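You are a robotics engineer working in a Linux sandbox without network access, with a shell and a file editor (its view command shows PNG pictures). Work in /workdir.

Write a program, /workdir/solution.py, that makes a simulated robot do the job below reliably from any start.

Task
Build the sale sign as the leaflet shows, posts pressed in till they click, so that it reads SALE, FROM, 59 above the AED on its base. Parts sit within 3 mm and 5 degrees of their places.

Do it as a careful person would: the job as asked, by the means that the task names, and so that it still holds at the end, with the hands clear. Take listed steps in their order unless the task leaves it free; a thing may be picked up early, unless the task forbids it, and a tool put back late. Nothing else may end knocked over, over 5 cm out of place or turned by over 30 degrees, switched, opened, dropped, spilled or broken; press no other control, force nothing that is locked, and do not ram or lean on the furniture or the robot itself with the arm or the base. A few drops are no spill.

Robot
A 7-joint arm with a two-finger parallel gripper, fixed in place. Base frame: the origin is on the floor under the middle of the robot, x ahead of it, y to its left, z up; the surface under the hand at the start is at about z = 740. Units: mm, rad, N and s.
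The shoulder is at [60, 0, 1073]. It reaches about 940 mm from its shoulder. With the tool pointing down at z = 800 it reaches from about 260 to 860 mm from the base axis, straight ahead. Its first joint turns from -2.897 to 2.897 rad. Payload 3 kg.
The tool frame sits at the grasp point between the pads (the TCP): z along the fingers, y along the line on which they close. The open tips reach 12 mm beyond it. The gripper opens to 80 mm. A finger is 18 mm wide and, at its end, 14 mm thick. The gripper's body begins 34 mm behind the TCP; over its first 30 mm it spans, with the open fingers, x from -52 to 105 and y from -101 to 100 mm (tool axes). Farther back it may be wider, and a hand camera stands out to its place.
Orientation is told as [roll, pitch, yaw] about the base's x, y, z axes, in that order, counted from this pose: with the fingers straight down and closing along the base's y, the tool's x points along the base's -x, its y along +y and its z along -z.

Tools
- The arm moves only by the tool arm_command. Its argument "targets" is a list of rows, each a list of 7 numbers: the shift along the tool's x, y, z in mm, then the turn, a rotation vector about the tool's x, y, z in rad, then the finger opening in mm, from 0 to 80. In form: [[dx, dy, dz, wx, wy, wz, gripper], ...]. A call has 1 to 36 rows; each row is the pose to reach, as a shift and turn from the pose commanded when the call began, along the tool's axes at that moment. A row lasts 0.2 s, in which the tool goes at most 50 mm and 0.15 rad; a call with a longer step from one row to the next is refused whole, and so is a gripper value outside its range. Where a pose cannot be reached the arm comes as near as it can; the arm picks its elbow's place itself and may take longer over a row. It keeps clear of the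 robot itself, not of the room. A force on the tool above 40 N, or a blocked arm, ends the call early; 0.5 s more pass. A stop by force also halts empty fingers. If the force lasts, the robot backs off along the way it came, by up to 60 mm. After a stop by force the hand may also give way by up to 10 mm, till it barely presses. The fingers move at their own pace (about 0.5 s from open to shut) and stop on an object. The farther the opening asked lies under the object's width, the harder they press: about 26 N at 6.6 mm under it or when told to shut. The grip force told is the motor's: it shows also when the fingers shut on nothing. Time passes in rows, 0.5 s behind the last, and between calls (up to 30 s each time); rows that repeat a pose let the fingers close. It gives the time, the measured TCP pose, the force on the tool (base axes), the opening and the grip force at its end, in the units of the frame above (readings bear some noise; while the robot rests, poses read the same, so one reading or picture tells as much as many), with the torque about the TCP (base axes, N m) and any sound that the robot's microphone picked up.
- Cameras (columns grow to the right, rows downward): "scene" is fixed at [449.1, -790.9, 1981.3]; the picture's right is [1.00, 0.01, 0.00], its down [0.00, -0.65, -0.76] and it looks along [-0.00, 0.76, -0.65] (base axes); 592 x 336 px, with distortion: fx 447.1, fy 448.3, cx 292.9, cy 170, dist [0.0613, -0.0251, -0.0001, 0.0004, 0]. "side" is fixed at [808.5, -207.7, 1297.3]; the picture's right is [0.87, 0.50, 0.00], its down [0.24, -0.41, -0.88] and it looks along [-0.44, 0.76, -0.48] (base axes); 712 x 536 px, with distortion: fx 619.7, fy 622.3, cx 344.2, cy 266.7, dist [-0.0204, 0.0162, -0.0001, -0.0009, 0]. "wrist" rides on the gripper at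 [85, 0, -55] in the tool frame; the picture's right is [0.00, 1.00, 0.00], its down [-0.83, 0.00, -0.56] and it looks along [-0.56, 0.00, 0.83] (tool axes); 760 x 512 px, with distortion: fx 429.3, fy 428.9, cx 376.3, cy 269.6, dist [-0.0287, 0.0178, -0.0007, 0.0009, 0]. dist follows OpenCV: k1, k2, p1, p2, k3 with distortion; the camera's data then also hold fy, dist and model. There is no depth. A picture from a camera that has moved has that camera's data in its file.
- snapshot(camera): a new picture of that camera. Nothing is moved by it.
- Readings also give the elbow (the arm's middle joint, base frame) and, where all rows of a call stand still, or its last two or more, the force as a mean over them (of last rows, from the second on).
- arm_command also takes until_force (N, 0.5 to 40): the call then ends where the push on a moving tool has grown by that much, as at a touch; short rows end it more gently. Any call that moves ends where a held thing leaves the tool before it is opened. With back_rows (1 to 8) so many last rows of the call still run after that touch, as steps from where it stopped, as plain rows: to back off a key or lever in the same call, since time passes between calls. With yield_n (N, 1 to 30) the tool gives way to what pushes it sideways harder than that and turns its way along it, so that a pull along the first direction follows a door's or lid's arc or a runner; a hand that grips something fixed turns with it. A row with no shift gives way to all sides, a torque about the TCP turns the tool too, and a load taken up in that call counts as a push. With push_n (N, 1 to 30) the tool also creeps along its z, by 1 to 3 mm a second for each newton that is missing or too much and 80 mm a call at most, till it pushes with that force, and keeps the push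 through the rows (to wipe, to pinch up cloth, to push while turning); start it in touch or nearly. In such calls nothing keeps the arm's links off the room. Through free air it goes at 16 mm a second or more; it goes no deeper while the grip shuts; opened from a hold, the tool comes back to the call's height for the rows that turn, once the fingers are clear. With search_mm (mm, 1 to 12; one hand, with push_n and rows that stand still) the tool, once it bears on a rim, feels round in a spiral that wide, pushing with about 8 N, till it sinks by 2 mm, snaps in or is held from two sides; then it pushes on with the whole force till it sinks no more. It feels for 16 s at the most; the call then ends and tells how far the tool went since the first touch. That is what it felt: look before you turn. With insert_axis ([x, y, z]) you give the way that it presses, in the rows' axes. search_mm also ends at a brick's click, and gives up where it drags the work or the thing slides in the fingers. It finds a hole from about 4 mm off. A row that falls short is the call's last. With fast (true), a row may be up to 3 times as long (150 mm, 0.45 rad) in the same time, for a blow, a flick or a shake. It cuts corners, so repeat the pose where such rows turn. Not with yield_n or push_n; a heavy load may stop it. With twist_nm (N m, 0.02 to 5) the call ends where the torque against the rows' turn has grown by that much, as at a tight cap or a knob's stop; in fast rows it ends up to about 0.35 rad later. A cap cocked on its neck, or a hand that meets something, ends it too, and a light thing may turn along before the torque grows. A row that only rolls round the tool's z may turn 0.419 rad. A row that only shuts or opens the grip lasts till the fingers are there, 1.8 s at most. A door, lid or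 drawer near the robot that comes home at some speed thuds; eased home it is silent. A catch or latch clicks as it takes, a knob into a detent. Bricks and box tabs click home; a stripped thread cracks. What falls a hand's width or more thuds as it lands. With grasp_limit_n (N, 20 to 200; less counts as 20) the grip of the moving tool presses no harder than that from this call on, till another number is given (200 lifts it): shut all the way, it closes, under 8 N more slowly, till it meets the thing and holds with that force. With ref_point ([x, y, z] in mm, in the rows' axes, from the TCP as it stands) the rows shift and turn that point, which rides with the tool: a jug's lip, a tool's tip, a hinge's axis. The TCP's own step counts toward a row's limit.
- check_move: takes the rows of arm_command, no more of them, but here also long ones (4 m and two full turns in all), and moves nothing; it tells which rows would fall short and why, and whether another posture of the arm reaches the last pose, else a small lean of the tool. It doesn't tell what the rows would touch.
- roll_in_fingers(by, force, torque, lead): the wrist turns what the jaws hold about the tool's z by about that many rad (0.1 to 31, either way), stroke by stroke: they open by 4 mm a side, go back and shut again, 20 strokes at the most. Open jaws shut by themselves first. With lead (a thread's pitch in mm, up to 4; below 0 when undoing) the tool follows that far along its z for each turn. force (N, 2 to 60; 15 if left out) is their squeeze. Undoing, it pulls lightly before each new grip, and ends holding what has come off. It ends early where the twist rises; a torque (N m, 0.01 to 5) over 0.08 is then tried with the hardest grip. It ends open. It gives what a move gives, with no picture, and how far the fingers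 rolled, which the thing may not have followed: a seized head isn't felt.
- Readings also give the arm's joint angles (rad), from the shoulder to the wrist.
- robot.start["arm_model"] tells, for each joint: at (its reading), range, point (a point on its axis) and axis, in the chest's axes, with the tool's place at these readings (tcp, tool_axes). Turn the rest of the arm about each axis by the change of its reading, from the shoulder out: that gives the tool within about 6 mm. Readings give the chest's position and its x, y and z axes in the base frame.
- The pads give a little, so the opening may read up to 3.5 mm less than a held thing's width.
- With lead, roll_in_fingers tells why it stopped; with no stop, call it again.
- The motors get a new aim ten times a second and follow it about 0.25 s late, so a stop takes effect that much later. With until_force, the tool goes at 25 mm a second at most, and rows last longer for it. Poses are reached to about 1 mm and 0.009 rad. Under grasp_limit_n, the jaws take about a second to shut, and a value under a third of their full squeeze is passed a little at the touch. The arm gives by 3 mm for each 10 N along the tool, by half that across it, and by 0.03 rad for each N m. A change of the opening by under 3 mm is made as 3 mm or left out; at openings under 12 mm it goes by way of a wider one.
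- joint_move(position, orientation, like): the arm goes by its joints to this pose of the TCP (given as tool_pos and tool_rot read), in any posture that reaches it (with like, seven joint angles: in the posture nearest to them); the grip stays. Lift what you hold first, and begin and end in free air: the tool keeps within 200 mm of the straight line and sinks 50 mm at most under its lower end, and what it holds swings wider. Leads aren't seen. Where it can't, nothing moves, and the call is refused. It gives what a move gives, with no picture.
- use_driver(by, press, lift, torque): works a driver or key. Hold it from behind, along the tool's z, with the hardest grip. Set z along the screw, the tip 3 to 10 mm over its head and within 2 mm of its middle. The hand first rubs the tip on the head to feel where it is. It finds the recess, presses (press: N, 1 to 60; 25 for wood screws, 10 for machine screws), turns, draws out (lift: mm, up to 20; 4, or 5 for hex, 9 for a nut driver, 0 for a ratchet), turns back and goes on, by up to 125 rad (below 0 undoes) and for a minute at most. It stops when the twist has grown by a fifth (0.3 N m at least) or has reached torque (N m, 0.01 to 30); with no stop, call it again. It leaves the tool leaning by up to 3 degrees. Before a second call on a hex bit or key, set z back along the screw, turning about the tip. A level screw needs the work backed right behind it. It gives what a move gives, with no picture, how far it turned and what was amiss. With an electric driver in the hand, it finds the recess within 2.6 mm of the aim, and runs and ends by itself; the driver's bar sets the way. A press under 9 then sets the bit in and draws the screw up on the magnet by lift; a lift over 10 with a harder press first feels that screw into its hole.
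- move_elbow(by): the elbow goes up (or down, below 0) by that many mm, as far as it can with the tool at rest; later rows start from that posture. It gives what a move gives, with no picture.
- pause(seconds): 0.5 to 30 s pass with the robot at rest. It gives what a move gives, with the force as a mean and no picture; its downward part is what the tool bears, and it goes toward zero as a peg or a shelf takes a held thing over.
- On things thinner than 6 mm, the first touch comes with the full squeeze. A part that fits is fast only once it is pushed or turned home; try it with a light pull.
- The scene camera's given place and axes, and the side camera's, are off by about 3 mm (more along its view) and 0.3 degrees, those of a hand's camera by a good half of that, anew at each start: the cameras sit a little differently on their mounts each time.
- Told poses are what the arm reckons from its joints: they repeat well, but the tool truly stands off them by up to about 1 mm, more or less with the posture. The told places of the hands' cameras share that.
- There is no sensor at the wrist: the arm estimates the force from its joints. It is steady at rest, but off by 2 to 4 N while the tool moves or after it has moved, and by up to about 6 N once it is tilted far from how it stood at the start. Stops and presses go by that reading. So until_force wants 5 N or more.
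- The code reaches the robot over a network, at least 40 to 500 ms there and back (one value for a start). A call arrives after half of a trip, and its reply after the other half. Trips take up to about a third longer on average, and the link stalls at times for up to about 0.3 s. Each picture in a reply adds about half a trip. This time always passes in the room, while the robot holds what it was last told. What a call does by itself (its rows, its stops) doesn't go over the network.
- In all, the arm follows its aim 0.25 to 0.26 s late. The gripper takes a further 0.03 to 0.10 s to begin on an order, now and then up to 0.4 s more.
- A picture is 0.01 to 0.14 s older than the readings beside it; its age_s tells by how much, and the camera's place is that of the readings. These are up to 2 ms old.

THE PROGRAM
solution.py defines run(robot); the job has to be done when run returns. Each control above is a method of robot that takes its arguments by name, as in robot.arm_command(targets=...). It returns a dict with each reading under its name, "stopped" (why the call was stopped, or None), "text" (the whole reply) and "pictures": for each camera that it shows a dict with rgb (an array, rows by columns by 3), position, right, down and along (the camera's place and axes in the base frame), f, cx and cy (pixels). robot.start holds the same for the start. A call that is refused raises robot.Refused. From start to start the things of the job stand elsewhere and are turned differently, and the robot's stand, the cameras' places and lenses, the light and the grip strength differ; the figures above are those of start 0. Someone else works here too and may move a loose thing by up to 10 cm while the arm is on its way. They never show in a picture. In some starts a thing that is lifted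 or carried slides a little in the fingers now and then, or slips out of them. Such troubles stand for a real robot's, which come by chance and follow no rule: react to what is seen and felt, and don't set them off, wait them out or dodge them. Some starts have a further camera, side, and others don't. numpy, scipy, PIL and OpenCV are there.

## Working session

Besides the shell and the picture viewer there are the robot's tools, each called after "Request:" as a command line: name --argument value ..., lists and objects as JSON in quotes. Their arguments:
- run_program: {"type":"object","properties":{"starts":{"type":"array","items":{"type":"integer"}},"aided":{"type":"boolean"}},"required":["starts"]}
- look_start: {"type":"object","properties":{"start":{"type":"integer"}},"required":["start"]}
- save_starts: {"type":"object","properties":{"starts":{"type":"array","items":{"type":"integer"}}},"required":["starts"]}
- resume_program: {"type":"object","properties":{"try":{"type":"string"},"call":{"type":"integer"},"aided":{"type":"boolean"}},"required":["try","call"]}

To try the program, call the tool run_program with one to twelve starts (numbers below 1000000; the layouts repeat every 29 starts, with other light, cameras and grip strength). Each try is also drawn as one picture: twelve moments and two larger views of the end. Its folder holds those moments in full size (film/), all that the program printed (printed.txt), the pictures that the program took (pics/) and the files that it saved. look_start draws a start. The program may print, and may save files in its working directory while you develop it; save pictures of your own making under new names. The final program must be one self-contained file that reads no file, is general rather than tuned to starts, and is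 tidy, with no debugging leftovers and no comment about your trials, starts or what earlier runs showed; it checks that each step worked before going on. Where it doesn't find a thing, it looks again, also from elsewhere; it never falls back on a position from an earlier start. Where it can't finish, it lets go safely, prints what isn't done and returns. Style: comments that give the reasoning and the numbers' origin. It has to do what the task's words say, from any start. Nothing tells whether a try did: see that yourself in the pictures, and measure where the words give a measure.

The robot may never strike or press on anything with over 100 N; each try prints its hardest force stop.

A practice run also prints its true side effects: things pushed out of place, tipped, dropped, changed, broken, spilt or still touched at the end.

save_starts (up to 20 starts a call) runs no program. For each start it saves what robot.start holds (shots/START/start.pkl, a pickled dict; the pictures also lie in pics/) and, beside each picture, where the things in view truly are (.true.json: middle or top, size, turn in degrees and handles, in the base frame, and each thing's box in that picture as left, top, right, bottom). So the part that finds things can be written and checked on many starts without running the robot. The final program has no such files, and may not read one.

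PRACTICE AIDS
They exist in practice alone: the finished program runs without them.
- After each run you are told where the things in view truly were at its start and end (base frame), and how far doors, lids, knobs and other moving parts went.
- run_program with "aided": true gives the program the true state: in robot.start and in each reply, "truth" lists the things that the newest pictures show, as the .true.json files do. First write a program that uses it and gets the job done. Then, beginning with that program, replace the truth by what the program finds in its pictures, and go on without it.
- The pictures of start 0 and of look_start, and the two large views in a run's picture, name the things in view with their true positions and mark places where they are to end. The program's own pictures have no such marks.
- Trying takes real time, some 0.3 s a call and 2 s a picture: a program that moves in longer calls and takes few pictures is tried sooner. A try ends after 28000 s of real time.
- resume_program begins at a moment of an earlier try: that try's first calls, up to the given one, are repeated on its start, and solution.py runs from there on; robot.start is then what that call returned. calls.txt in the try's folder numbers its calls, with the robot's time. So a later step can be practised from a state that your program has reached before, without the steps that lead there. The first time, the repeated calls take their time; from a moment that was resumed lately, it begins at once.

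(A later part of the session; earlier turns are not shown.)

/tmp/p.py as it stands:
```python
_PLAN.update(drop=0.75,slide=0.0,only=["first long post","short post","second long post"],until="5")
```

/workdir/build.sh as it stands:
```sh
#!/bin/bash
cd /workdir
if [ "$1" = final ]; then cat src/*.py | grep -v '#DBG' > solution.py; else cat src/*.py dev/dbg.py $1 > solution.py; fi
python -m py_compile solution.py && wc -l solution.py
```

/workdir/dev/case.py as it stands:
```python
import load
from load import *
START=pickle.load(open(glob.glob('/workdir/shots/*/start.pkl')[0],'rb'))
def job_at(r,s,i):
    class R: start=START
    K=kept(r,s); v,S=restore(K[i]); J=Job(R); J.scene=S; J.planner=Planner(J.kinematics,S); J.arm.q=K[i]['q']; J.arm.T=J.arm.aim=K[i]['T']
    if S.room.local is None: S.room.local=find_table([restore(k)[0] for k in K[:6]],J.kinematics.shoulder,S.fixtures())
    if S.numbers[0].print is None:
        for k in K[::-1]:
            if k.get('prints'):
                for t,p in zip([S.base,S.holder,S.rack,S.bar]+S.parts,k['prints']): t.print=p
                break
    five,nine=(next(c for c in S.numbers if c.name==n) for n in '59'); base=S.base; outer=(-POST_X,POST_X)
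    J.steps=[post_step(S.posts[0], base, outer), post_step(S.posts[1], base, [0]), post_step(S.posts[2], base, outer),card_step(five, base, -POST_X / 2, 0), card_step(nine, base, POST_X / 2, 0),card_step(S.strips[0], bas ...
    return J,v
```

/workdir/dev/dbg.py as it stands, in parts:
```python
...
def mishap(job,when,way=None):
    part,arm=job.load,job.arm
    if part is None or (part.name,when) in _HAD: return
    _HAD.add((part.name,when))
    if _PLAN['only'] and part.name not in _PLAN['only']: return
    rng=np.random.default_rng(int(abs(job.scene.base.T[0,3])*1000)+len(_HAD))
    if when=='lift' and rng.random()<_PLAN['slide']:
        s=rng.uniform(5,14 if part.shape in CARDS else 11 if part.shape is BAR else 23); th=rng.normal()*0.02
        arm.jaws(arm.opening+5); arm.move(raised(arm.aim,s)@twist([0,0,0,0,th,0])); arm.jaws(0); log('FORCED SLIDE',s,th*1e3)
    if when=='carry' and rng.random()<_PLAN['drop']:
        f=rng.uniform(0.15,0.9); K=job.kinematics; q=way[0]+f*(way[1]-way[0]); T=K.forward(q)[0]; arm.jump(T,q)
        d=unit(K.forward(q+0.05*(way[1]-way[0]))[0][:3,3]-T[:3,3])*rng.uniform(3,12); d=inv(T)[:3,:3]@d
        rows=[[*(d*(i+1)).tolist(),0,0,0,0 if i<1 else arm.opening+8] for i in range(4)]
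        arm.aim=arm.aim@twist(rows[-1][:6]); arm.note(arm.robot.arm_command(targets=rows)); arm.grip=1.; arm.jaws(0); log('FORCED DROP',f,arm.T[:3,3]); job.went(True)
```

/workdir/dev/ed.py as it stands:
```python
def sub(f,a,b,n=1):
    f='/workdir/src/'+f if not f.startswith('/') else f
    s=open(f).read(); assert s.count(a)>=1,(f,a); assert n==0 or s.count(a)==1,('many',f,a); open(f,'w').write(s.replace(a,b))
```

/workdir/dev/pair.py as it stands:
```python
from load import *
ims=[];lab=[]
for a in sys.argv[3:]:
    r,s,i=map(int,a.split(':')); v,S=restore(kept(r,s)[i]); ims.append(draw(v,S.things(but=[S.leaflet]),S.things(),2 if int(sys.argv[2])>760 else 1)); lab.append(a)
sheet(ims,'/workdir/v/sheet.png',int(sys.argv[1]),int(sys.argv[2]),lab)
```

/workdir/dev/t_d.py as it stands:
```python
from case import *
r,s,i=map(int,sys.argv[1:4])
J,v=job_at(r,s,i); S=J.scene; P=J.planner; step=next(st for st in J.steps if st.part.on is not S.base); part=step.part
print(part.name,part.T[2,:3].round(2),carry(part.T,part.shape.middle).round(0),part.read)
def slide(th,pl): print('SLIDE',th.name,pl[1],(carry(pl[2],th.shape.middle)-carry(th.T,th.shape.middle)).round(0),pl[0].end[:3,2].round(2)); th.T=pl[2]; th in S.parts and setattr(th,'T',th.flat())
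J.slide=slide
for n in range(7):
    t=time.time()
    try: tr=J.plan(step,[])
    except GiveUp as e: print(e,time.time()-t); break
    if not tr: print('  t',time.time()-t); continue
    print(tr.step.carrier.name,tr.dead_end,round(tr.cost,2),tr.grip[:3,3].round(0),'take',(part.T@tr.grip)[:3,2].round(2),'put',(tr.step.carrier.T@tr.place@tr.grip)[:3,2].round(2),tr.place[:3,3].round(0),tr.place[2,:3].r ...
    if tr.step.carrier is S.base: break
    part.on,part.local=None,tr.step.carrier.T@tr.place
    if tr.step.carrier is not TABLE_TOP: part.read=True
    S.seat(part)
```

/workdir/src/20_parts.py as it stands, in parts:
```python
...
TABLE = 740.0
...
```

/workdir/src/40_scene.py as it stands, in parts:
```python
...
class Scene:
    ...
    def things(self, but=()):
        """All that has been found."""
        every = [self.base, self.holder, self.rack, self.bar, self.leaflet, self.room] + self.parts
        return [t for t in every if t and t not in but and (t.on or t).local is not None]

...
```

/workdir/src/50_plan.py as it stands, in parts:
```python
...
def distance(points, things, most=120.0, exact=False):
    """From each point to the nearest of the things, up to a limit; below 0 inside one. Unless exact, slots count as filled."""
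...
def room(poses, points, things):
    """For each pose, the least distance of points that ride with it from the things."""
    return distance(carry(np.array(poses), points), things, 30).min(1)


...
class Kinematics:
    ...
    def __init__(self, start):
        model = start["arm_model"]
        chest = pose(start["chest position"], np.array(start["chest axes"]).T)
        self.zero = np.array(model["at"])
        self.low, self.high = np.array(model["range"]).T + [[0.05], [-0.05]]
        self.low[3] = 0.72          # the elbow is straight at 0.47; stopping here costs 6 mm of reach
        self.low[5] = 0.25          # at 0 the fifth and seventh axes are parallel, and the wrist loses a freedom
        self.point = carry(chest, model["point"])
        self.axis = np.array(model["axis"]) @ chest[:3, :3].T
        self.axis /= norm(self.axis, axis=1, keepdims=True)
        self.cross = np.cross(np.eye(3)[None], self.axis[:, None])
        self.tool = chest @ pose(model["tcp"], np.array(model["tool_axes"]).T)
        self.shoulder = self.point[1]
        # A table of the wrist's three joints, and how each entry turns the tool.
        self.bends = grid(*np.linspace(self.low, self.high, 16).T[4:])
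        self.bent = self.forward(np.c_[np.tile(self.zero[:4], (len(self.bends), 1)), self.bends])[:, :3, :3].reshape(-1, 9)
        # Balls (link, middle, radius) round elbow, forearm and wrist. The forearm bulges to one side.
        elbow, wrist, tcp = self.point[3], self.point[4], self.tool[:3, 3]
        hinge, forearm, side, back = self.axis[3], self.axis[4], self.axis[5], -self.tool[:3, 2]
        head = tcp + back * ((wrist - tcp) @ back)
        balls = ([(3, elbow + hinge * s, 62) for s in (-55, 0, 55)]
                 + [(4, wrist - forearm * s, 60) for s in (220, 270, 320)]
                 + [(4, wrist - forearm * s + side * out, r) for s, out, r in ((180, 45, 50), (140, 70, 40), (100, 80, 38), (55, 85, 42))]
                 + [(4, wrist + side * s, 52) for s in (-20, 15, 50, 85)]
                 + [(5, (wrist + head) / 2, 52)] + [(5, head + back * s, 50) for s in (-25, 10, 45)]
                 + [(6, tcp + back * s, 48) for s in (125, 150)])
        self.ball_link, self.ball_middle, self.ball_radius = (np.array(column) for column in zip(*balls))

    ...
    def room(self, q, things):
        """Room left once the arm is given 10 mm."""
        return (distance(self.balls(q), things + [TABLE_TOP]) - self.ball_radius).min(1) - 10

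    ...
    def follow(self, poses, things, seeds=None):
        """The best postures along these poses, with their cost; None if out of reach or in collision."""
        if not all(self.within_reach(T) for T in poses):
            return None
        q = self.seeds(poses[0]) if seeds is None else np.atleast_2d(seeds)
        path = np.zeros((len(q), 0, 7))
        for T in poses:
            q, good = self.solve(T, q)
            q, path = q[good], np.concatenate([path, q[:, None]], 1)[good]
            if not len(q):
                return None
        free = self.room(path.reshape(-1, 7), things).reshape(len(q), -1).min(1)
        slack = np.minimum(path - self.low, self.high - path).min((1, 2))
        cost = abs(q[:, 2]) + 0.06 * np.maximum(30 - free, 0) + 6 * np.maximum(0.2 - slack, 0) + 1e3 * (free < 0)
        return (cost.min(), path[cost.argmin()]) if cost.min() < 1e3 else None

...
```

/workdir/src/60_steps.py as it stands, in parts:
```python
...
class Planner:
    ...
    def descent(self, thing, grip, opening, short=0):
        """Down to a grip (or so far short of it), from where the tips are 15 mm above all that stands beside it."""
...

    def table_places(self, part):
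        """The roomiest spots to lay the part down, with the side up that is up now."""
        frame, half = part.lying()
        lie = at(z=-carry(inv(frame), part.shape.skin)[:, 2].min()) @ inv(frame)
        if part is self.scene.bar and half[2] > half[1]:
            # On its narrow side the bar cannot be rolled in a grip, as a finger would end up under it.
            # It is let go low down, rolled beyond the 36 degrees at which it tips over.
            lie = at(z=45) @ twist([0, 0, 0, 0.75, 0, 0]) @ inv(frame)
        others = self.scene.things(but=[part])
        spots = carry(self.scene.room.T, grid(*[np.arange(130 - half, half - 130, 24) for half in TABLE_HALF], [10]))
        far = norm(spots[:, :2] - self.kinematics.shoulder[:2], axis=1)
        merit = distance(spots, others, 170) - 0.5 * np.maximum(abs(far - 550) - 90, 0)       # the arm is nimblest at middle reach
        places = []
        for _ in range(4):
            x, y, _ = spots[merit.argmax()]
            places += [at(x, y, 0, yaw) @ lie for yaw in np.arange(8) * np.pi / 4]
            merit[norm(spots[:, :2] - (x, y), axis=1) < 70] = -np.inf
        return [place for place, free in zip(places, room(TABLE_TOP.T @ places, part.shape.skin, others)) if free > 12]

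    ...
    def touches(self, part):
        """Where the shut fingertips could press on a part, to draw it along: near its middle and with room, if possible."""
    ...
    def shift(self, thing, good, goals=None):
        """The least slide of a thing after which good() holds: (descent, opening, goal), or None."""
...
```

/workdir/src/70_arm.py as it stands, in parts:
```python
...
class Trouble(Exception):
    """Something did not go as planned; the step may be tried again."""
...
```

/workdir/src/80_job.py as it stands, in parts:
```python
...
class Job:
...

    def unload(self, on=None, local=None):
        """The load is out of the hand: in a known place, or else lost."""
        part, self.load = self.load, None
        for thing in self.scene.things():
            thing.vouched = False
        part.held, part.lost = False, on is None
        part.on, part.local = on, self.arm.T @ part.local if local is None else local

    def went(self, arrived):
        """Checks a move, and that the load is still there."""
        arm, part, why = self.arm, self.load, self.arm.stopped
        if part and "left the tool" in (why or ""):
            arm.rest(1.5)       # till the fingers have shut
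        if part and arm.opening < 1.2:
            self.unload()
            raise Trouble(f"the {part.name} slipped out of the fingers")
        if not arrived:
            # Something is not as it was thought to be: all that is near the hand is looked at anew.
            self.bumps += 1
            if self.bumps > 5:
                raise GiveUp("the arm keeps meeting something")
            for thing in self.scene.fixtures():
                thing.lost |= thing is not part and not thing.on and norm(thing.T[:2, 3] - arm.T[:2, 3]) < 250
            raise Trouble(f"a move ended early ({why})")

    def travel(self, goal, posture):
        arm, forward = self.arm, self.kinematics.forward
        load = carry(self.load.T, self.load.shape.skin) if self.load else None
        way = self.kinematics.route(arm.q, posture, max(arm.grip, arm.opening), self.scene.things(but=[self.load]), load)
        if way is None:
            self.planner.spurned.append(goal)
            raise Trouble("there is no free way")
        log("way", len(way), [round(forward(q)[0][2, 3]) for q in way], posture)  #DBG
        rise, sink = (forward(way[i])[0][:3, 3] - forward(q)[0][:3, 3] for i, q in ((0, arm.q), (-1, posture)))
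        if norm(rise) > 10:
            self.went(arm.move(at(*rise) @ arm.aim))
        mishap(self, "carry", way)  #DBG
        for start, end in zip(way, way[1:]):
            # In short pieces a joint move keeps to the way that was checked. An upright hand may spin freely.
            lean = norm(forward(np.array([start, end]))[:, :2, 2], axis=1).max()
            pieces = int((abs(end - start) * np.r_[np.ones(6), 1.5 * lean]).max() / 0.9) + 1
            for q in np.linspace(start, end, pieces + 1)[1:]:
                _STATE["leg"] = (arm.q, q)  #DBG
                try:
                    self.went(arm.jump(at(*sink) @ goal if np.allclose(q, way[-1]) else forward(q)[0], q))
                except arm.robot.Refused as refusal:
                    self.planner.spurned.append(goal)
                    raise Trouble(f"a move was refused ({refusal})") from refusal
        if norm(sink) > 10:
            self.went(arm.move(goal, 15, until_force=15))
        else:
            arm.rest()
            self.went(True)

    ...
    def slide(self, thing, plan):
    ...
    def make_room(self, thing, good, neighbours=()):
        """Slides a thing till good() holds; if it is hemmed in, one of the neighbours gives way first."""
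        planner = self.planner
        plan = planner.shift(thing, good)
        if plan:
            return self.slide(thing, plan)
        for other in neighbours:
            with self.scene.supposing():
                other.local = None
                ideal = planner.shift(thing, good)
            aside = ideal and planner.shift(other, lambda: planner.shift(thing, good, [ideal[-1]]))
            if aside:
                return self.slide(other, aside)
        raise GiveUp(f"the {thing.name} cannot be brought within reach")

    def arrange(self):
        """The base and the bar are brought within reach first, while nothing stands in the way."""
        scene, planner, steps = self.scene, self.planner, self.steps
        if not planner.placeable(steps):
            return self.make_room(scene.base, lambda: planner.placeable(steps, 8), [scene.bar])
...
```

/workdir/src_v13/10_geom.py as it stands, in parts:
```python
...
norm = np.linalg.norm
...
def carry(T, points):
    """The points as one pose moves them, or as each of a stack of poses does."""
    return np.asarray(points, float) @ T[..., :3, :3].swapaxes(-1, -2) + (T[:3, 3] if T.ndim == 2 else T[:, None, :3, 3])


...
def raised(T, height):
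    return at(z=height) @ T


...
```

```bash
cd /workdir/dev && cat > e.py <<'E'
from ed import sub
f='80_job.py'
sub(f,'''            self.unload()
            raise Trouble(f"the {part.name} slipped''','''            fallen = arm.T @ part.T         # till it is found, it is taken to have come straight down
            self.unload(None, raised(fallen, TABLE - carry(fallen, part.shape.skin)[:, 2].min()))
            raise Trouble(f"the {part.name} slipped''')
sub(f,'''    def unload(self, on=None, local=None):''','''    def unload(self, on, local):''')
sub(f,'''part.on, part.local = on, self.arm.T @ part.local if local is None else local''','''part.on, part.local = on, local''')
sub(f,'''                    self.planner.spurned.append(goal)
                    raise Trouble(f"a move was refused''','''                    self.kinematics.refused.append(posture)
                    raise Trouble(f"a move was refused''')
sub(f,'''            if aside:
                return self.slide(other, aside)
''','''            if aside:
                return self.slide(other, aside)
        if thing in self.scene.parts:       # a fallen part may have to be worked out of its corner bit by bit
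            before = planner.openness(carry(thing.T, thing.shape.middle), thing)
            plan = planner.shift(thing, lambda: planner.openness(carry(thing.T, thing.shape.middle), thing) > before + 20)
            if plan:
                return self.slide(thing, plan)
''')
f='50_plan.py'
sub(f,'''        self.shoulder = self.point[1]
''','''        self.shoulder = self.point[1]
        self.refused = []           # postures to which the robot found no way
''')
sub(f,'''        cost = abs(q[:, 2]) + 0.06 * np.maximum(30 - free, 0) + 6 * np.maximum(0.2 - slack, 0) + 1e3 * (free < 0)
''','''        barred = (free < 0) | np.any([abs(path[:, 0] - other)[:, :6].max(1) < 0.15 for other in self.refused], 0)
        cost = (abs(q[:, 2]) + 0.06 * np.maximum(30 - free, 0) + 6 * np.maximum(0.2 - slack, 0)
                + 3 * np.maximum(0.6 - path[..., 5].min(1), 0) + 1e3 * barred)
''')
f='60_steps.py'
sub(f,'''        far = norm(spots[:, :2] - self.kinematics.shoulder[:2], axis=1)
        merit = distance(spots, others, 170) - 0.5 * np.maximum(abs(far - 550) - 90, 0)       # the arm is nimblest at middle reach
        places = []
''','''        merit, places = self.openness(spots, part), []
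''')
sub(f,'''    def table_places(self, part):''','''    def openness(self, spots, part):
        """How good these spots are for the part to lie at: far from other things, and at middle reach, where the arm is nimblest."""
        far = norm(spots[..., :2] - self.kinematics.shoulder[:2], axis=-1)
        return distance(spots, self.scene.things(but=[part]), 170) - 0.5 * np.maximum(abs(far - 550) - 90, 0)

    def table_places(self, part):''')
E
python e.py; python t_d.py 26 22 68
```

```text
second long post [0. 1. 0.] [560. 684. 748.] True
the second long post cannot be brought within reach 3.667619228363037
```

```bash
cd /workdir/dev && cat > /tmp/t.py <<'E'
import sys; sys.path.insert(0,'/workdir/dev')
from case import *
J,v=job_at(26,22,68); S=J.scene; P=J.planner; part=S.posts[2]
T=P.touches(part); print(len(T))
ok=[(round(c,2),(part.T@g)[:3,3].round(0),(part.T@g)[:3,2].round(2)) for c,g in T if P.descent(part,g,0,3)]
print(len(ok),ok[:8])
print(room([part.T],part.shape.skin,S.things(but=[part])),[ (t.name,room([part.T],part.shape.skin,[t]).round(1)) for t in (S.base,S.leaflet,S.room)])
print(P.openness(carry(part.T,part.shape.middle),part), part.T[:3,2])
E
python /tmp/t.py
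```

```text
3
0 []
[-3.6] [('base', array([2.9])), ('leaflet', array([-3.6])), ('room', array([30.]))]
-84.87061324041116 [-0.83  0.56  0.  ]
```

```bash
cd /workdir && sed -i "s/rng.random()<_PLAN\['drop'\]/rng.random()<_PLAN.get(part.name,_PLAN['drop'])/" dev/dbg.py && echo '_PLAN.update({"top bar":1.0},drop=0.25,slide=0.0,only=["5","9","FROM","SALE","top bar"])' > /tmp/p.py; ./build.sh /tmp/p.py
```

```text
2303 solution.py
```

Request:
run_program --starts '[10,3,0,2,5,6,12,28]' --aided true

```text
start 10: the program ran to its end; ended at 660 s after 377 calls; force stops 0; side effects: none; picture: runs/027_start10/film.png
truly, at the start (base frame, mm): sign base middle [393.0, 443.0, 757.0], turned -145.0 degrees; number nine card middle [279.0, 773.0, 798.0], turned -61.0 degrees; number five card middle [362.0, 625.0, 798.0], turned -61.0 degrees; red word strip middle [216.0, 629.0, 768.0], turned -61.0 degrees; white word strip middle [269.0, 659.0, 773.0], turned -61.0 degrees; black top bar middle [524.0, 278.0, 748.0], turned 118.0 degrees; long post middle [662.0, 402.0, 862.0], turned -40.0 degrees; short post middle [616.0, 441.0, 809.0], turned -40.0 degrees; long post middle [708.0, 364.0, 862.0], turned -40.0 degrees
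truly, at the end (base frame, mm): sign base middle [393.0, 443.0, 757.0], turned -145.0 degrees; number nine card middle [359.0, 419.0, 824.0], turned -145.0 degrees; number five card middle [426.0, 466.0, 824.0], turned -145.0 degrees; red word strip middle [392.0, 443.0, 894.0], turned -145.0 degrees; white word strip middle [393.0, 442.0, 939.0], turned -146.0 degrees; black top bar middle [393.0, 443.0, 974.0], turned -146.0 degrees; long post middle [460.0, 489.0, 868.0], turned -145.0 degrees; short post middle [393.0, 443.0, 814.0], turned 35.0 degrees; long post middle [326.0, 396.0, 868.0], turned -145.0 degrees; number three card middle [320.0, 699.0, 798.0], turned -61.0 degrees; card rack middle [266.0, 668.0, 751.0], turned -61.0 degrees
Trying again: the FROM is not where it was.
Trying again: the top bar slipped out of the fingers.
Trying again: the top bar is not where it was.
The sign is built.

start 3: the program ran to its end; ended at 642 s after 373 calls; force stops 0; side effects: none; picture: runs/027_start3/film.png
truly, at the start (base frame, mm): sign base middle [508.0, 559.0, 757.0], turned 42.0 degrees; number nine card middle [281.0, 832.0, 798.0], turned -40.0 degrees; number five card middle [411.0, 723.0, 798.0], turned -40.0 degrees; red word strip middle [274.0, 675.0, 768.0], turned -40.0 degrees; white word strip middle [312.0, 721.0, 773.0], turned -40.0 degrees; black top bar middle [527.0, 333.0, 748.0], turned -30.0 degrees; long post middle [693.0, 424.0, 862.0], turned -52.0 degrees; short post middle [656.0, 471.0, 809.0], turned -52.0 degrees; long post middle [730.0, 377.0, 862.0], turned -52.0 degrees
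truly, at the end (base frame, mm): sign base middle [495.0, 548.0, 757.0], turned 42.0 degrees; number nine card middle [526.0, 575.0, 824.0], turned 42.0 degrees; number five card middle [464.0, 520.0, 824.0], turned 42.0 degrees; red word strip middle [495.0, 548.0, 894.0], turned 42.0 degrees; white word strip middle [495.0, 548.0, 939.0], turned 42.0 degrees; black top bar middle [495.0, 548.0, 974.0], turned -138.0 degrees; long post middle [434.0, 493.0, 868.0], turned 42.0 degrees; short post middle [495.0, 548.0, 814.0], turned -138.0 degrees; long post middle [556.0, 602.0, 868.0], turned 42.0 degrees; post holder middle [693.0, 424.0, 754.0], turned -52.0 degrees; sale sign leaflet middle [657.0, 745.0, 873.0], turned -47.0 degrees
Trying again: the top bar slipped out of the fingers.
The sign is built.

start 0: the program ran to its end; ended at 957 s after 511 calls; force stops 0; side effects: none; picture: runs/027_start0/film.png
truly, at the start (base frame, mm): sign base middle [337.0, 422.0, 757.0], turned 48.0 degrees; number nine card middle [284.0, 840.0, 798.0], turned -28.0 degrees; number five card middle [433.0, 759.0, 798.0], turned -28.0 degrees; red word strip middle [308.0, 684.0, 768.0], turned -28.0 degrees; white word strip middle [337.0, 737.0, 773.0], turned -28.0 degrees; black top bar middle [407.0, 265.0, 748.0], turned -11.0 degrees; long post middle [638.0, 362.0, 862.0], turned -20.0 degrees; short post middle [581.0, 383.0, 809.0], turned -20.0 degrees; long post middle [694.0, 342.0, 862.0], turned -20.0 degrees
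truly, at the end (base frame, mm): sign base middle [337.0, 422.0, 757.0], turned 48.0 degrees; number nine card middle [365.0, 452.0, 824.0], turned 48.0 degrees; number five card middle [310.0, 392.0, 824.0], turned 48.0 degrees; red word strip middle [338.0, 422.0, 894.0], turned 48.0 degrees; white word strip middle [338.0, 422.0, 939.0], turned 48.0 degrees; black top bar middle [338.0, 423.0, 974.0], turned 48.0 degrees; long post middle [392.0, 483.0, 868.0], turned 48.0 degrees; short post middle [337.0, 422.0, 814.0], turned 48.0 degrees; long post middle [283.0, 361.0, 868.0], turned 47.0 degrees; post holder middle [638.0, 362.0, 754.0], turned -20.0 degrees
Trying again: the 9 slipped out of the fingers.
Trying again: the SALE slipped out of the fingers.
Trying again: the top bar slipped out of the fingers.
The sign is built.

start 2: the program ran to its end; ended at 1074 s after 491 calls; force stops 0; side effects: sign nine on the floor; picture: runs/027_start2/film.png
truly, at the start (base frame, mm): sign base middle [386.0, 454.0, 757.0], turned -79.0 degrees; number nine card middle [237.0, 832.0, 798.0], turned -38.0 degrees; number five card middle [370.0, 727.0, 798.0], turned -38.0 degrees; red word strip middle [234.0, 675.0, 768.0], turned -38.0 degrees; white word strip middle [271.0, 722.0, 773.0], turned -38.0 degrees; black top bar middle [701.0, 601.0, 748.0], turned 147.0 degrees; long post middle [676.0, 370.0, 862.0], turned -74.0 degrees; short post middle [660.0, 428.0, 809.0], turned -74.0 degrees; long post middle [693.0, 312.0, 862.0], turned -74.0 degrees
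truly, at the end (base frame, mm): sign base middle [385.0, 453.0, 757.0], turned -77.0 degrees; number nine card middle [702.0, 281.0, 2.0], turned 101.0 degrees; number five card middle [375.0, 493.0, 824.0], turned -77.0 degrees; red word strip middle [175.0, 378.0, 768.0], turned -71.0 degrees; white word strip middle [234.0, 393.0, 773.0], turned -70.0 degrees; black top bar middle [667.0, 550.0, 748.0], turned 164.0 degrees; long post middle [403.0, 373.0, 868.0], turned -77.0 degrees; short post middle [385.0, 453.0, 814.0], turned -78.0 degrees; long post middle [367.0, 533.0, 868.0], turned 102.0 degrees
Trying again: the 9 slipped out of the fingers.
Trying again: a move ended early (stopped in row 5: the force on the tool changed by as much as was asked; the commanded pose now lies on the row's line, as far along as the tool got).
Trying again: the fingers missed the 9.
Cannot go on: cannot find the 9.
Not in place: 9, FROM, SALE, top bar.

start 5: the program ran to its end; ended at 770 s after 410 calls; force stops 0; side effects: none; picture: runs/027_start5/film.png
truly, at the start (base frame, mm): sign base middle [389.0, 493.0, 757.0], turned -129.0 degrees; number nine card middle [187.0, 745.0, 798.0], turned -54.0 degrees; number five card middle [286.0, 607.0, 798.0], turned -54.0 degrees; red word strip middle [141.0, 595.0, 768.0], turned -54.0 degrees; white word strip middle [190.0, 630.0, 773.0], turned -54.0 degrees; black top bar middle [576.0, 605.0, 748.0], turned 91.0 degrees; long post middle [529.0, 333.0, 862.0], turned -72.0 degrees; short post middle [510.0, 390.0, 809.0], turned -72.0 degrees; long post middle [548.0, 276.0, 862.0], turned -72.0 degrees; number three card middle [237.0, 676.0, 798.0], turned -54.0 degrees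; post holder middle [529.0, 333.0, 754.0], turned -72.0 degrees; card rack middle [186.0, 640.0, 751.0], turned -54.0 degrees
truly, at the end (base frame, mm): sign base middle [389.0, 493.0, 757.0], turned -129.0 degrees; number nine card middle [363.0, 461.0, 824.0], turned -130.0 degrees; number five card middle [415.0, 525.0, 824.0], turned -130.0 degrees; red word strip middle [390.0, 493.0, 894.0], turned -129.0 degrees; white word strip middle [390.0, 493.0, 939.0], turned -129.0 degrees; black top bar middle [390.0, 493.0, 974.0], turned -129.0 degrees; long post middle [338.0, 430.0, 868.0], turned -129.0 degrees; short post middle [389.0, 493.0, 814.0], turned -129.0 degrees; long post middle [441.0, 556.0, 868.0], turned 50.0 degrees; number three card middle [237.0, 676.0, 798.0], turned -54.0 degrees; card rack middle [186.0, 640.0, 751.0], turned -54.0 degrees
Trying again: the 9 slipped out of the fingers.
Trying again: the top bar slipped out of the fingers.
The sign is built.

start 6: the program ran to its end; ended at 831 s after 446 calls; force stops 0; side effects: none; picture: runs/027_start6/film.png
truly, at the start (base frame, mm): sign base middle [369.0, 413.0, 757.0], turned -108.0 degrees; number nine card middle [111.0, 781.0, 798.0], turned -16.0 degrees; number five card middle [274.0, 735.0, 798.0], turned -16.0 degrees; red word strip middle [168.0, 635.0, 768.0], turned -16.0 degrees; white word strip middle [185.0, 692.0, 773.0], turned -16.0 degrees; black top bar middle [523.0, 216.0, 748.0], turned 64.0 degrees; long post middle [641.0, 492.0, 862.0], turned -32.0 degrees; short post middle [590.0, 524.0, 809.0], turned -32.0 degrees; long post middle [691.0, 461.0, 862.0], turned -32.0 degrees
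truly, at the end (base frame, mm): sign base middle [369.0, 413.0, 757.0], turned -108.0 degrees; number nine card middle [357.0, 374.0, 824.0], turned -108.0 degrees; number five card middle [382.0, 452.0, 824.0], turned -107.0 degrees; red word strip middle [369.0, 412.0, 894.0], turned -108.0 degrees; white word strip middle [369.0, 413.0, 939.0], turned -108.0 degrees; black top bar middle [369.0, 412.0, 974.0], turned 72.0 degrees; long post middle [394.0, 491.0, 868.0], turned 72.0 degrees; short post middle [369.0, 413.0, 814.0], turned 72.0 degrees; long post middle [345.0, 335.0, 868.0], turned 72.0 degrees; number three card middle [192.0, 757.0, 798.0], turned -16.0 degrees; card rack middle [175.0, 697.0, 751.0], turned -16.0 degrees
Trying again: the 5 slipped out of the fingers.
Trying again: the SALE slipped out of the fingers.
Trying again: the top bar slipped out of the fingers.
The sign is built.

start 12: the program ran to its end; ended at 743 s after 377 calls; force stops 0; side effects: sign five on the floor; picture: runs/027_start12/film.png
truly, at the start (base frame, mm): sign base middle [426.0, 486.0, 757.0], turned 26.0 degrees; number nine card middle [293.0, 792.0, 798.0], turned -63.0 degrees; number five card middle [370.0, 640.0, 798.0], turned -63.0 degrees; red word strip middle [224.0, 650.0, 768.0], turned -63.0 degrees; white word strip middle [278.0, 677.0, 773.0], turned -63.0 degrees; black top bar middle [571.0, 123.0, 748.0], turned -68.0 degrees; long post middle [624.0, 378.0, 862.0], turned -12.0 degrees; short post middle [565.0, 390.0, 809.0], turned -12.0 degrees; long post middle [683.0, 366.0, 862.0], turned -12.0 degrees
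truly, at the end (base frame, mm): sign base middle [426.0, 486.0, 757.0], turned 26.0 degrees; number nine card middle [293.0, 792.0, 798.0], turned -63.0 degrees; number five card middle [-213.0, -118.0, 35.0], turned 26.0 degrees; red word strip middle [224.0, 650.0, 768.0], turned -63.0 degrees; white word strip middle [278.0, 677.0, 773.0], turned -63.0 degrees; black top bar middle [571.0, 102.0, 748.0], turned -64.0 degrees; long post middle [353.0, 450.0, 868.0], turned 26.0 degrees; short post middle [426.0, 486.0, 814.0], turned -154.0 degrees; long post middle [499.0, 522.0, 868.0], turned -153.0 degrees; sale sign leaflet middle [736.0, 572.0, 873.0], turned -50.0 degrees; post holder middle [664.0, 176.0, 754.0], turned 0.0 degrees
Trying again: the 5 slipped out of the fingers.
Trying again: the post holder is not where it was.
The 5 has shifted in the fingers, so it is set down and taken anew.
Trying again: the 5 is not where it was.
Cannot go on: the 5 cannot be brought within reach.
Not in place: 5, 9, FROM, SALE, top bar.

start 28: the program ran to its end; ended at 267 s after 153 calls; force stops 0; side effects: none; picture: runs/027_start28/film.png
truly, at the start (base frame, mm): sign base middle [450.0, 408.0, 757.0], turned 36.0 degrees; number nine card middle [318.0, 711.0, 798.0], turned -41.0 degrees; number five card middle [448.0, 601.0, 798.0], turned -41.0 degrees; red word strip middle [309.0, 554.0, 768.0], turned -41.0 degrees; white word strip middle [348.0, 600.0, 773.0], turned -41.0 degrees; black top bar middle [548.0, 157.0, 748.0], turned -180.0 degrees; long post middle [628.0, 307.0, 862.0], turned -42.0 degrees; short post middle [583.0, 346.0, 809.0], turned -42.0 degrees; long post middle [673.0, 267.0, 862.0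], turned -42.0 degrees; number three card middle [383.0, 656.0, 798.0], turned -41.0 degrees; card rack middle [342.0, 608.0, 751.0], turned -41.0 degrees
truly, at the end (base frame, mm): sign base middle [450.0, 408.0, 757.0], turned 36.0 degrees; number nine card middle [392.0, 614.0, 771.0], turned 49.0 degrees; number five card middle [416.0, 384.0, 824.0], turned 36.0 degrees; red word strip middle [309.0, 554.0, 768.0], turned -41.0 degrees; white word strip middle [348.0, 600.0, 773.0], turned -41.0 degrees; black top bar middle [548.0, 157.0, 748.0], turned -180.0 degrees; long post middle [384.0, 360.0, 868.0], turned 36.0 degrees; short post middle [450.0, 408.0, 814.0], turned -145.0 degrees; long post middle [516.0, 455.0, 868.0], turned 36.0 degrees; number three card middle [388.0, 658.0, 798.0], turned -41.0 degrees; card rack middle [342.0, 608.0, 751.0], turned -41.0 degrees; sale sign leaflet middle [719.0, 621.0, 873.0], turned -32.0 degrees
Trying again: the 9 slipped out of the fingers.
Cannot go on: the 9 cannot be brought within reach.
Not in place: 9, FROM, SALE, top bar.
```

```bash
cd /workdir/dev && for s in 2 12; do echo "== $s"; sed -n '/FORCED DROP/,$p' ../runs/027_start$s/log.txt | grep -v "cand\| way \|orient\| held \| off \|seated" | cut -c1-175 | head -52; done
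```

```text
== 2
  301 #41 FORCED DROP 0.53 [358.2 564.3 1113.4]
  301 #41 TROUBLE the 9 slipped out of the fingers
  301 #41 search 9 [357.2 567.5 790.3]
  317 #44 found 3 0.57 [307.4 647.6 770.4] (([308.0 647.0 771.0] 90))
  340 #47 found 3 0.57 [307.6 647.9 769.8] (([308.0 647.0 771.0] 90))
  340 #47 lies None False [0.62 0.79 0.00] [307.6 647.9 769.8]
  340 #47 slide card rack [-126.0 -28.0 0.00] 38 [0.00 0.00 -1.00]
  361 #48 check card rack 0.94 [-1.79 0.49 0.00 0.00 0.00 -2.28]
  373 #48 slid [70.6 595.0 768.9] [0.40 -2.20 -1.40] 20.30
  382 #49 locate card rack 0.65
  382 #49 found again card rack [1.15 -1.88 0.00]
  382 #49 slide 9 [0.00 -18.0 0.00] 0 [0.09 -0.05 -1.00]
  401 #49 slid [314.8 626.5 775.5] [-1.20 0.00 -1.90] 0.00
  402 #49 search 9 [307.6 629.9 769.8]
  420 #52 found 3 0.49 [177.3 603.2 771.7] (([177.0 604.0 771.0] 90))
  441 #55 found 3 0.70 [176.2 603.8 770.4] (([177.0 604.0 771.0] 90))
  441 #55 lies None False [-0.62 0.78 0.00] [176.2 603.8 770.4]
  441 #55 slide 9 [72.0 -90.0 0.00] 0 [0.05 0.09 -1.00]
  475 #55 slid [252.1 523.4 779.9] [-2.30 2.10 3.60] 0.00
  476 #55 search 9 [248.2 513.8 770.4]
  497 #58 found 3 0.55 [229.8 515.0 772.8] (([233.0 518.0 771.0] 90))
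  517 #61 found 3 0.76 [232.4 518.1 770.1] (([233.0 518.0 771.0] 90))
  517 #61 lies None False [0.62 0.78 0.00] [232.4 518.1 770.1]
  517 #61 slide 9 [18.0 -18.0 0.00] 0 [-0.10 0.00 -1.00]
  536 #61 TROUBLE a move ended early (stopped in row 5: the force on the tool changed by as much as was asked; the commanded pose now lies on the row's line, as far along as t
  541 #62 locate base 0.36
  541 #62 found again base [-1.45 -0.64 0.00]
  545 #63 locate card rack 0.54
  545 #63 found again card rack [56.7 -75.5 0.00]
  545 #63 slide 9 [36.0 -108.0 0.00] 0 [0.05 0.09 -1.00]
  572 #63 slid [272.1 419.8 786.6] [-2.30 2.00 6.90] 0.00
  573 #63 search 9 [268.4 410.1 770.1]
  595 #66 found 3 0.85 [264.1 410.9 770.4] (([264.0 411.0 771.0] 90))
  615 #69 found 3 0.84 [263.7 411.2 770.4] (([264.0 411.0 771.0] 90))
  615 #69 lies None False [0.62 0.78 0.00] [263.7 411.2 770.4]
  615 #69 slide 9 [18.0 0.00 0.00] 0 [-0.10 -0.00 -1.00]
  634 #69 TROUBLE a move ended early (stopped in row 5: the force on the tool changed by as much as was asked; the commanded pose now lies on the row's line, as far along as t
  639 #70 locate base 0.36
  639 #70 found again base [-0.22 -1.07 0.00]
  643 #71 locate card rack 0.48
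  643 #71 found again card rack [30.7 -88.9 0.00]
  643 #71 slide 9 [36.0 -90.0 0.00] 0 [0.05 0.09 -1.00]
  672 #71 slid [304.0 329.9 785.4] [-0.40 2.10 5.30] 0.00
  673 #71 search 9 [299.7 321.2 770.4]
  715 #74 found 3 0.84 [291.0 325.2 770.9] (([291.0 325.0 771.0] 90))
  734 #77 found 3 0.85 [290.7 325.6 770.2] (([291.0 325.0 771.0] 90))
  734 #77 lies None False [-0.62 0.78 0.00] [290.7 325.6 770.2]
  734 #77 slide 9 [0.00 -18.0 0.00] 0 [-0.10 -0.00 -1.00]
  755 #77 TROUBLE a move ended early (stopped in row 5: the force on the tool changed by as much as was asked; the commanded pose now lies on the row's line, as far along as t
  761 #78 locate base 0.37
  761 #78 found again base [0.13 -1.21 0.00]
  765 #79 locate card rack 0.56
== 12
  175 #31 FORCED DROP 0.86 [389.7 453.6 1158.0]
  175 #31 TROUBLE the 5 slipped out of the fingers
  175 #31 search 5 [388.1 453.5 790.2]
  190 #34 found 3 0.40 [570.4 384.0 741.3] (([-213.0 -118.0 35.0] 90))
  210 #37 found 3 0.63 [571.1 384.4 740.9] (([-213.0 -118.0 35.0] 90))
  210 #37 lies None False [0.00 1.00 0.00] [571.0 384.3 741.5]
  210 #37 slide post holder [0.00 -112.0 0.00] 58 [0.00 0.00 -1.00]
  232 #38 check post holder 0.46 [0.34 -0.22 0.00 0.00 0.00 1.89]
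  232 #38 TROUBLE the post holder is not where it was
  236 #39 locate post holder 0.00
  239 #40 locate post holder 0.43
  239 #40 found again post holder [-0.26 -0.80 0.00]
  239 #40 plan card rack 2.07 [0.00 11.7 69.5] [0.00 -1.00 0.00] [-108.0 -62.5 8.00] [0.89 0.46 0.00]
  246 #41 check card rack 0.94 [-0.91 0.94 0.00 0.00 0.00 -1.64]
  260 #42 check 5 0.55 [1.69 0.00 3.27 0.00 -5.07 0.00]
  270 #44 load 0.21 [0.10 -0.17 7.26 -0.00 -33.1 0.00] 8.24
  270 #44 SLIPPED
  273 #44 down [0.00 0.00] False -3.84 0
  275 #44 search 5 [574.5 385.1 741.5]
  290 #47 found 3 0.64 [570.0 379.9 739.3] (([-213.0 -118.0 35.0] 90))
  308 #50 found 3 0.64 [570.2 380.4 741.3] (([-213.0 -118.0 35.0] 90))
  308 #50 lies None False [0.00 1.00 0.00] [570.2 380.3 741.5]
  308 #50 slide post holder [0.00 -112.0 0.00] 58 [0.00 0.00 -1.00]
  330 #51 check post holder 0.42 [0.07 -0.29 0.00 0.00 0.00 1.10]
  330 #51 TROUBLE the post holder is not where it was
  334 #52 locate post holder 0.00
  337 #53 locate post holder 0.40
  337 #53 found again post holder [-0.26 -0.85 0.00]
  337 #53 plan card rack 2.09 [0.00 11.7 69.5] [0.00 -1.00 0.00] [-108.0 -62.5 8.00] [0.89 0.45 0.00]
  344 #54 check card rack 0.95 [-0.78 0.97 0.00 0.00 0.00 1.89]
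  358 #55 check 5 0.00 [2.75 0.00 0.00 -0.00 5.00 -0.00]
  358 #55 TROUBLE the 5 is not where it was
  358 #55 search 5 [570.2 380.3 741.5]
  374 #58 found 3 0.62 [569.9 379.9 741.3] (([-213.0 -118.0 35.0] 90))
  392 #61 found 3 0.56 [570.1 380.4 741.1] (([-213.0 -118.0 35.0] 90))
  392 #61 lies None False [0.04 1.00 0.04] [570.1 380.4 741.1]
  392 #61 slide post holder [0.00 -112.0 0.00] 58 [0.00 0.00 -1.00]
  415 #62 check post holder 0.42 [0.11 -0.19 0.00 0.00 0.00 1.53]
  423 #62 slid [622.6 262.4 766.5] [-1.80 -2.20 -0.80] 39.80
  429 #63 locate post holder 0.32
  429 #63 found again post holder [-0.61 -1.24 0.00]
  429 #63 slide 5 [0.00 -18.0 0.00] 0 [-0.05 -0.09 -1.00]
  442 #63 slid [565.9 359.8 753.0] [-3.90 6.80 8.00] 0.00
  444 #63 search 5 [570.1 362.4 741.1]
  457 #66 found 3 0.47 [569.9 266.2 735.2] (([-213.0 -118.0 35.0] 90))
  476 #69 found 3 0.63 [569.6 267.3 741.1] (([-213.0 -118.0 35.0] 90))
  476 #69 lies None False [0.00 1.00 0.00] [569.6 267.3 741.5]
  476 #69 slide post holder [42.0 -84.0 0.00] 58 [0.00 0.00 -1.00]
  499 #70 check post holder 0.45 [0.11 -0.18 0.00 0.00 0.00 0.80]
  506 #70 slid [664.8 177.4 765.9] [0.10 -1.00 -0.80] 39.80
  512 #71 locate post holder 0.26
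  515 #72 locate post holder 0.24
```

```bash
cd /workdir/dev && sed -n '/FORCED DROP/,$p' ../runs/027_start28/log.txt | grep -v "cand\| way " | cut -c1-175 | head; python pair.py 3 620 27:2:45 27:2:46 27:12:35 27:12:36 27:28:45 27:28:46
```

```text
  209 #36 FORCED DROP 0.27 [405.1 625.4 1047.7]
  209 #36 TROUBLE the 9 slipped out of the fingers
  209 #36 search 9 [401.7 626.8 790.3]
  224 #39 found 3 1.15 [390.2 615.0 769.7] (([392.0 614.0 771.0] 90))
  244 #42 found 3 1.15 [390.6 614.9 770.9] (([392.0 614.0 771.0] 90))
  244 #42 orient (0.00 0.72 0.00 0.98)
  244 #42 lies None True [0.61 -0.80 -0.00] [390.6 614.9 770.9]
  244 #42 GIVEUP the 9 cannot be brought within reach
  267 #43 rss 289Traceback (most recent call last):
  File "/workdir/dev/pair.py", line 4, in <module>
    r,s,i=map(int,a.split(':')); v,S=restore(kept(r,s)[i]); ims.append(draw(v,S.things(but=[S.leaflet]),S.things(),2 if int(sys.argv[2])>760 else 1)); lab.append(a)
                                             ~~~~~~~~~^^^
IndexError: list index out of range
```

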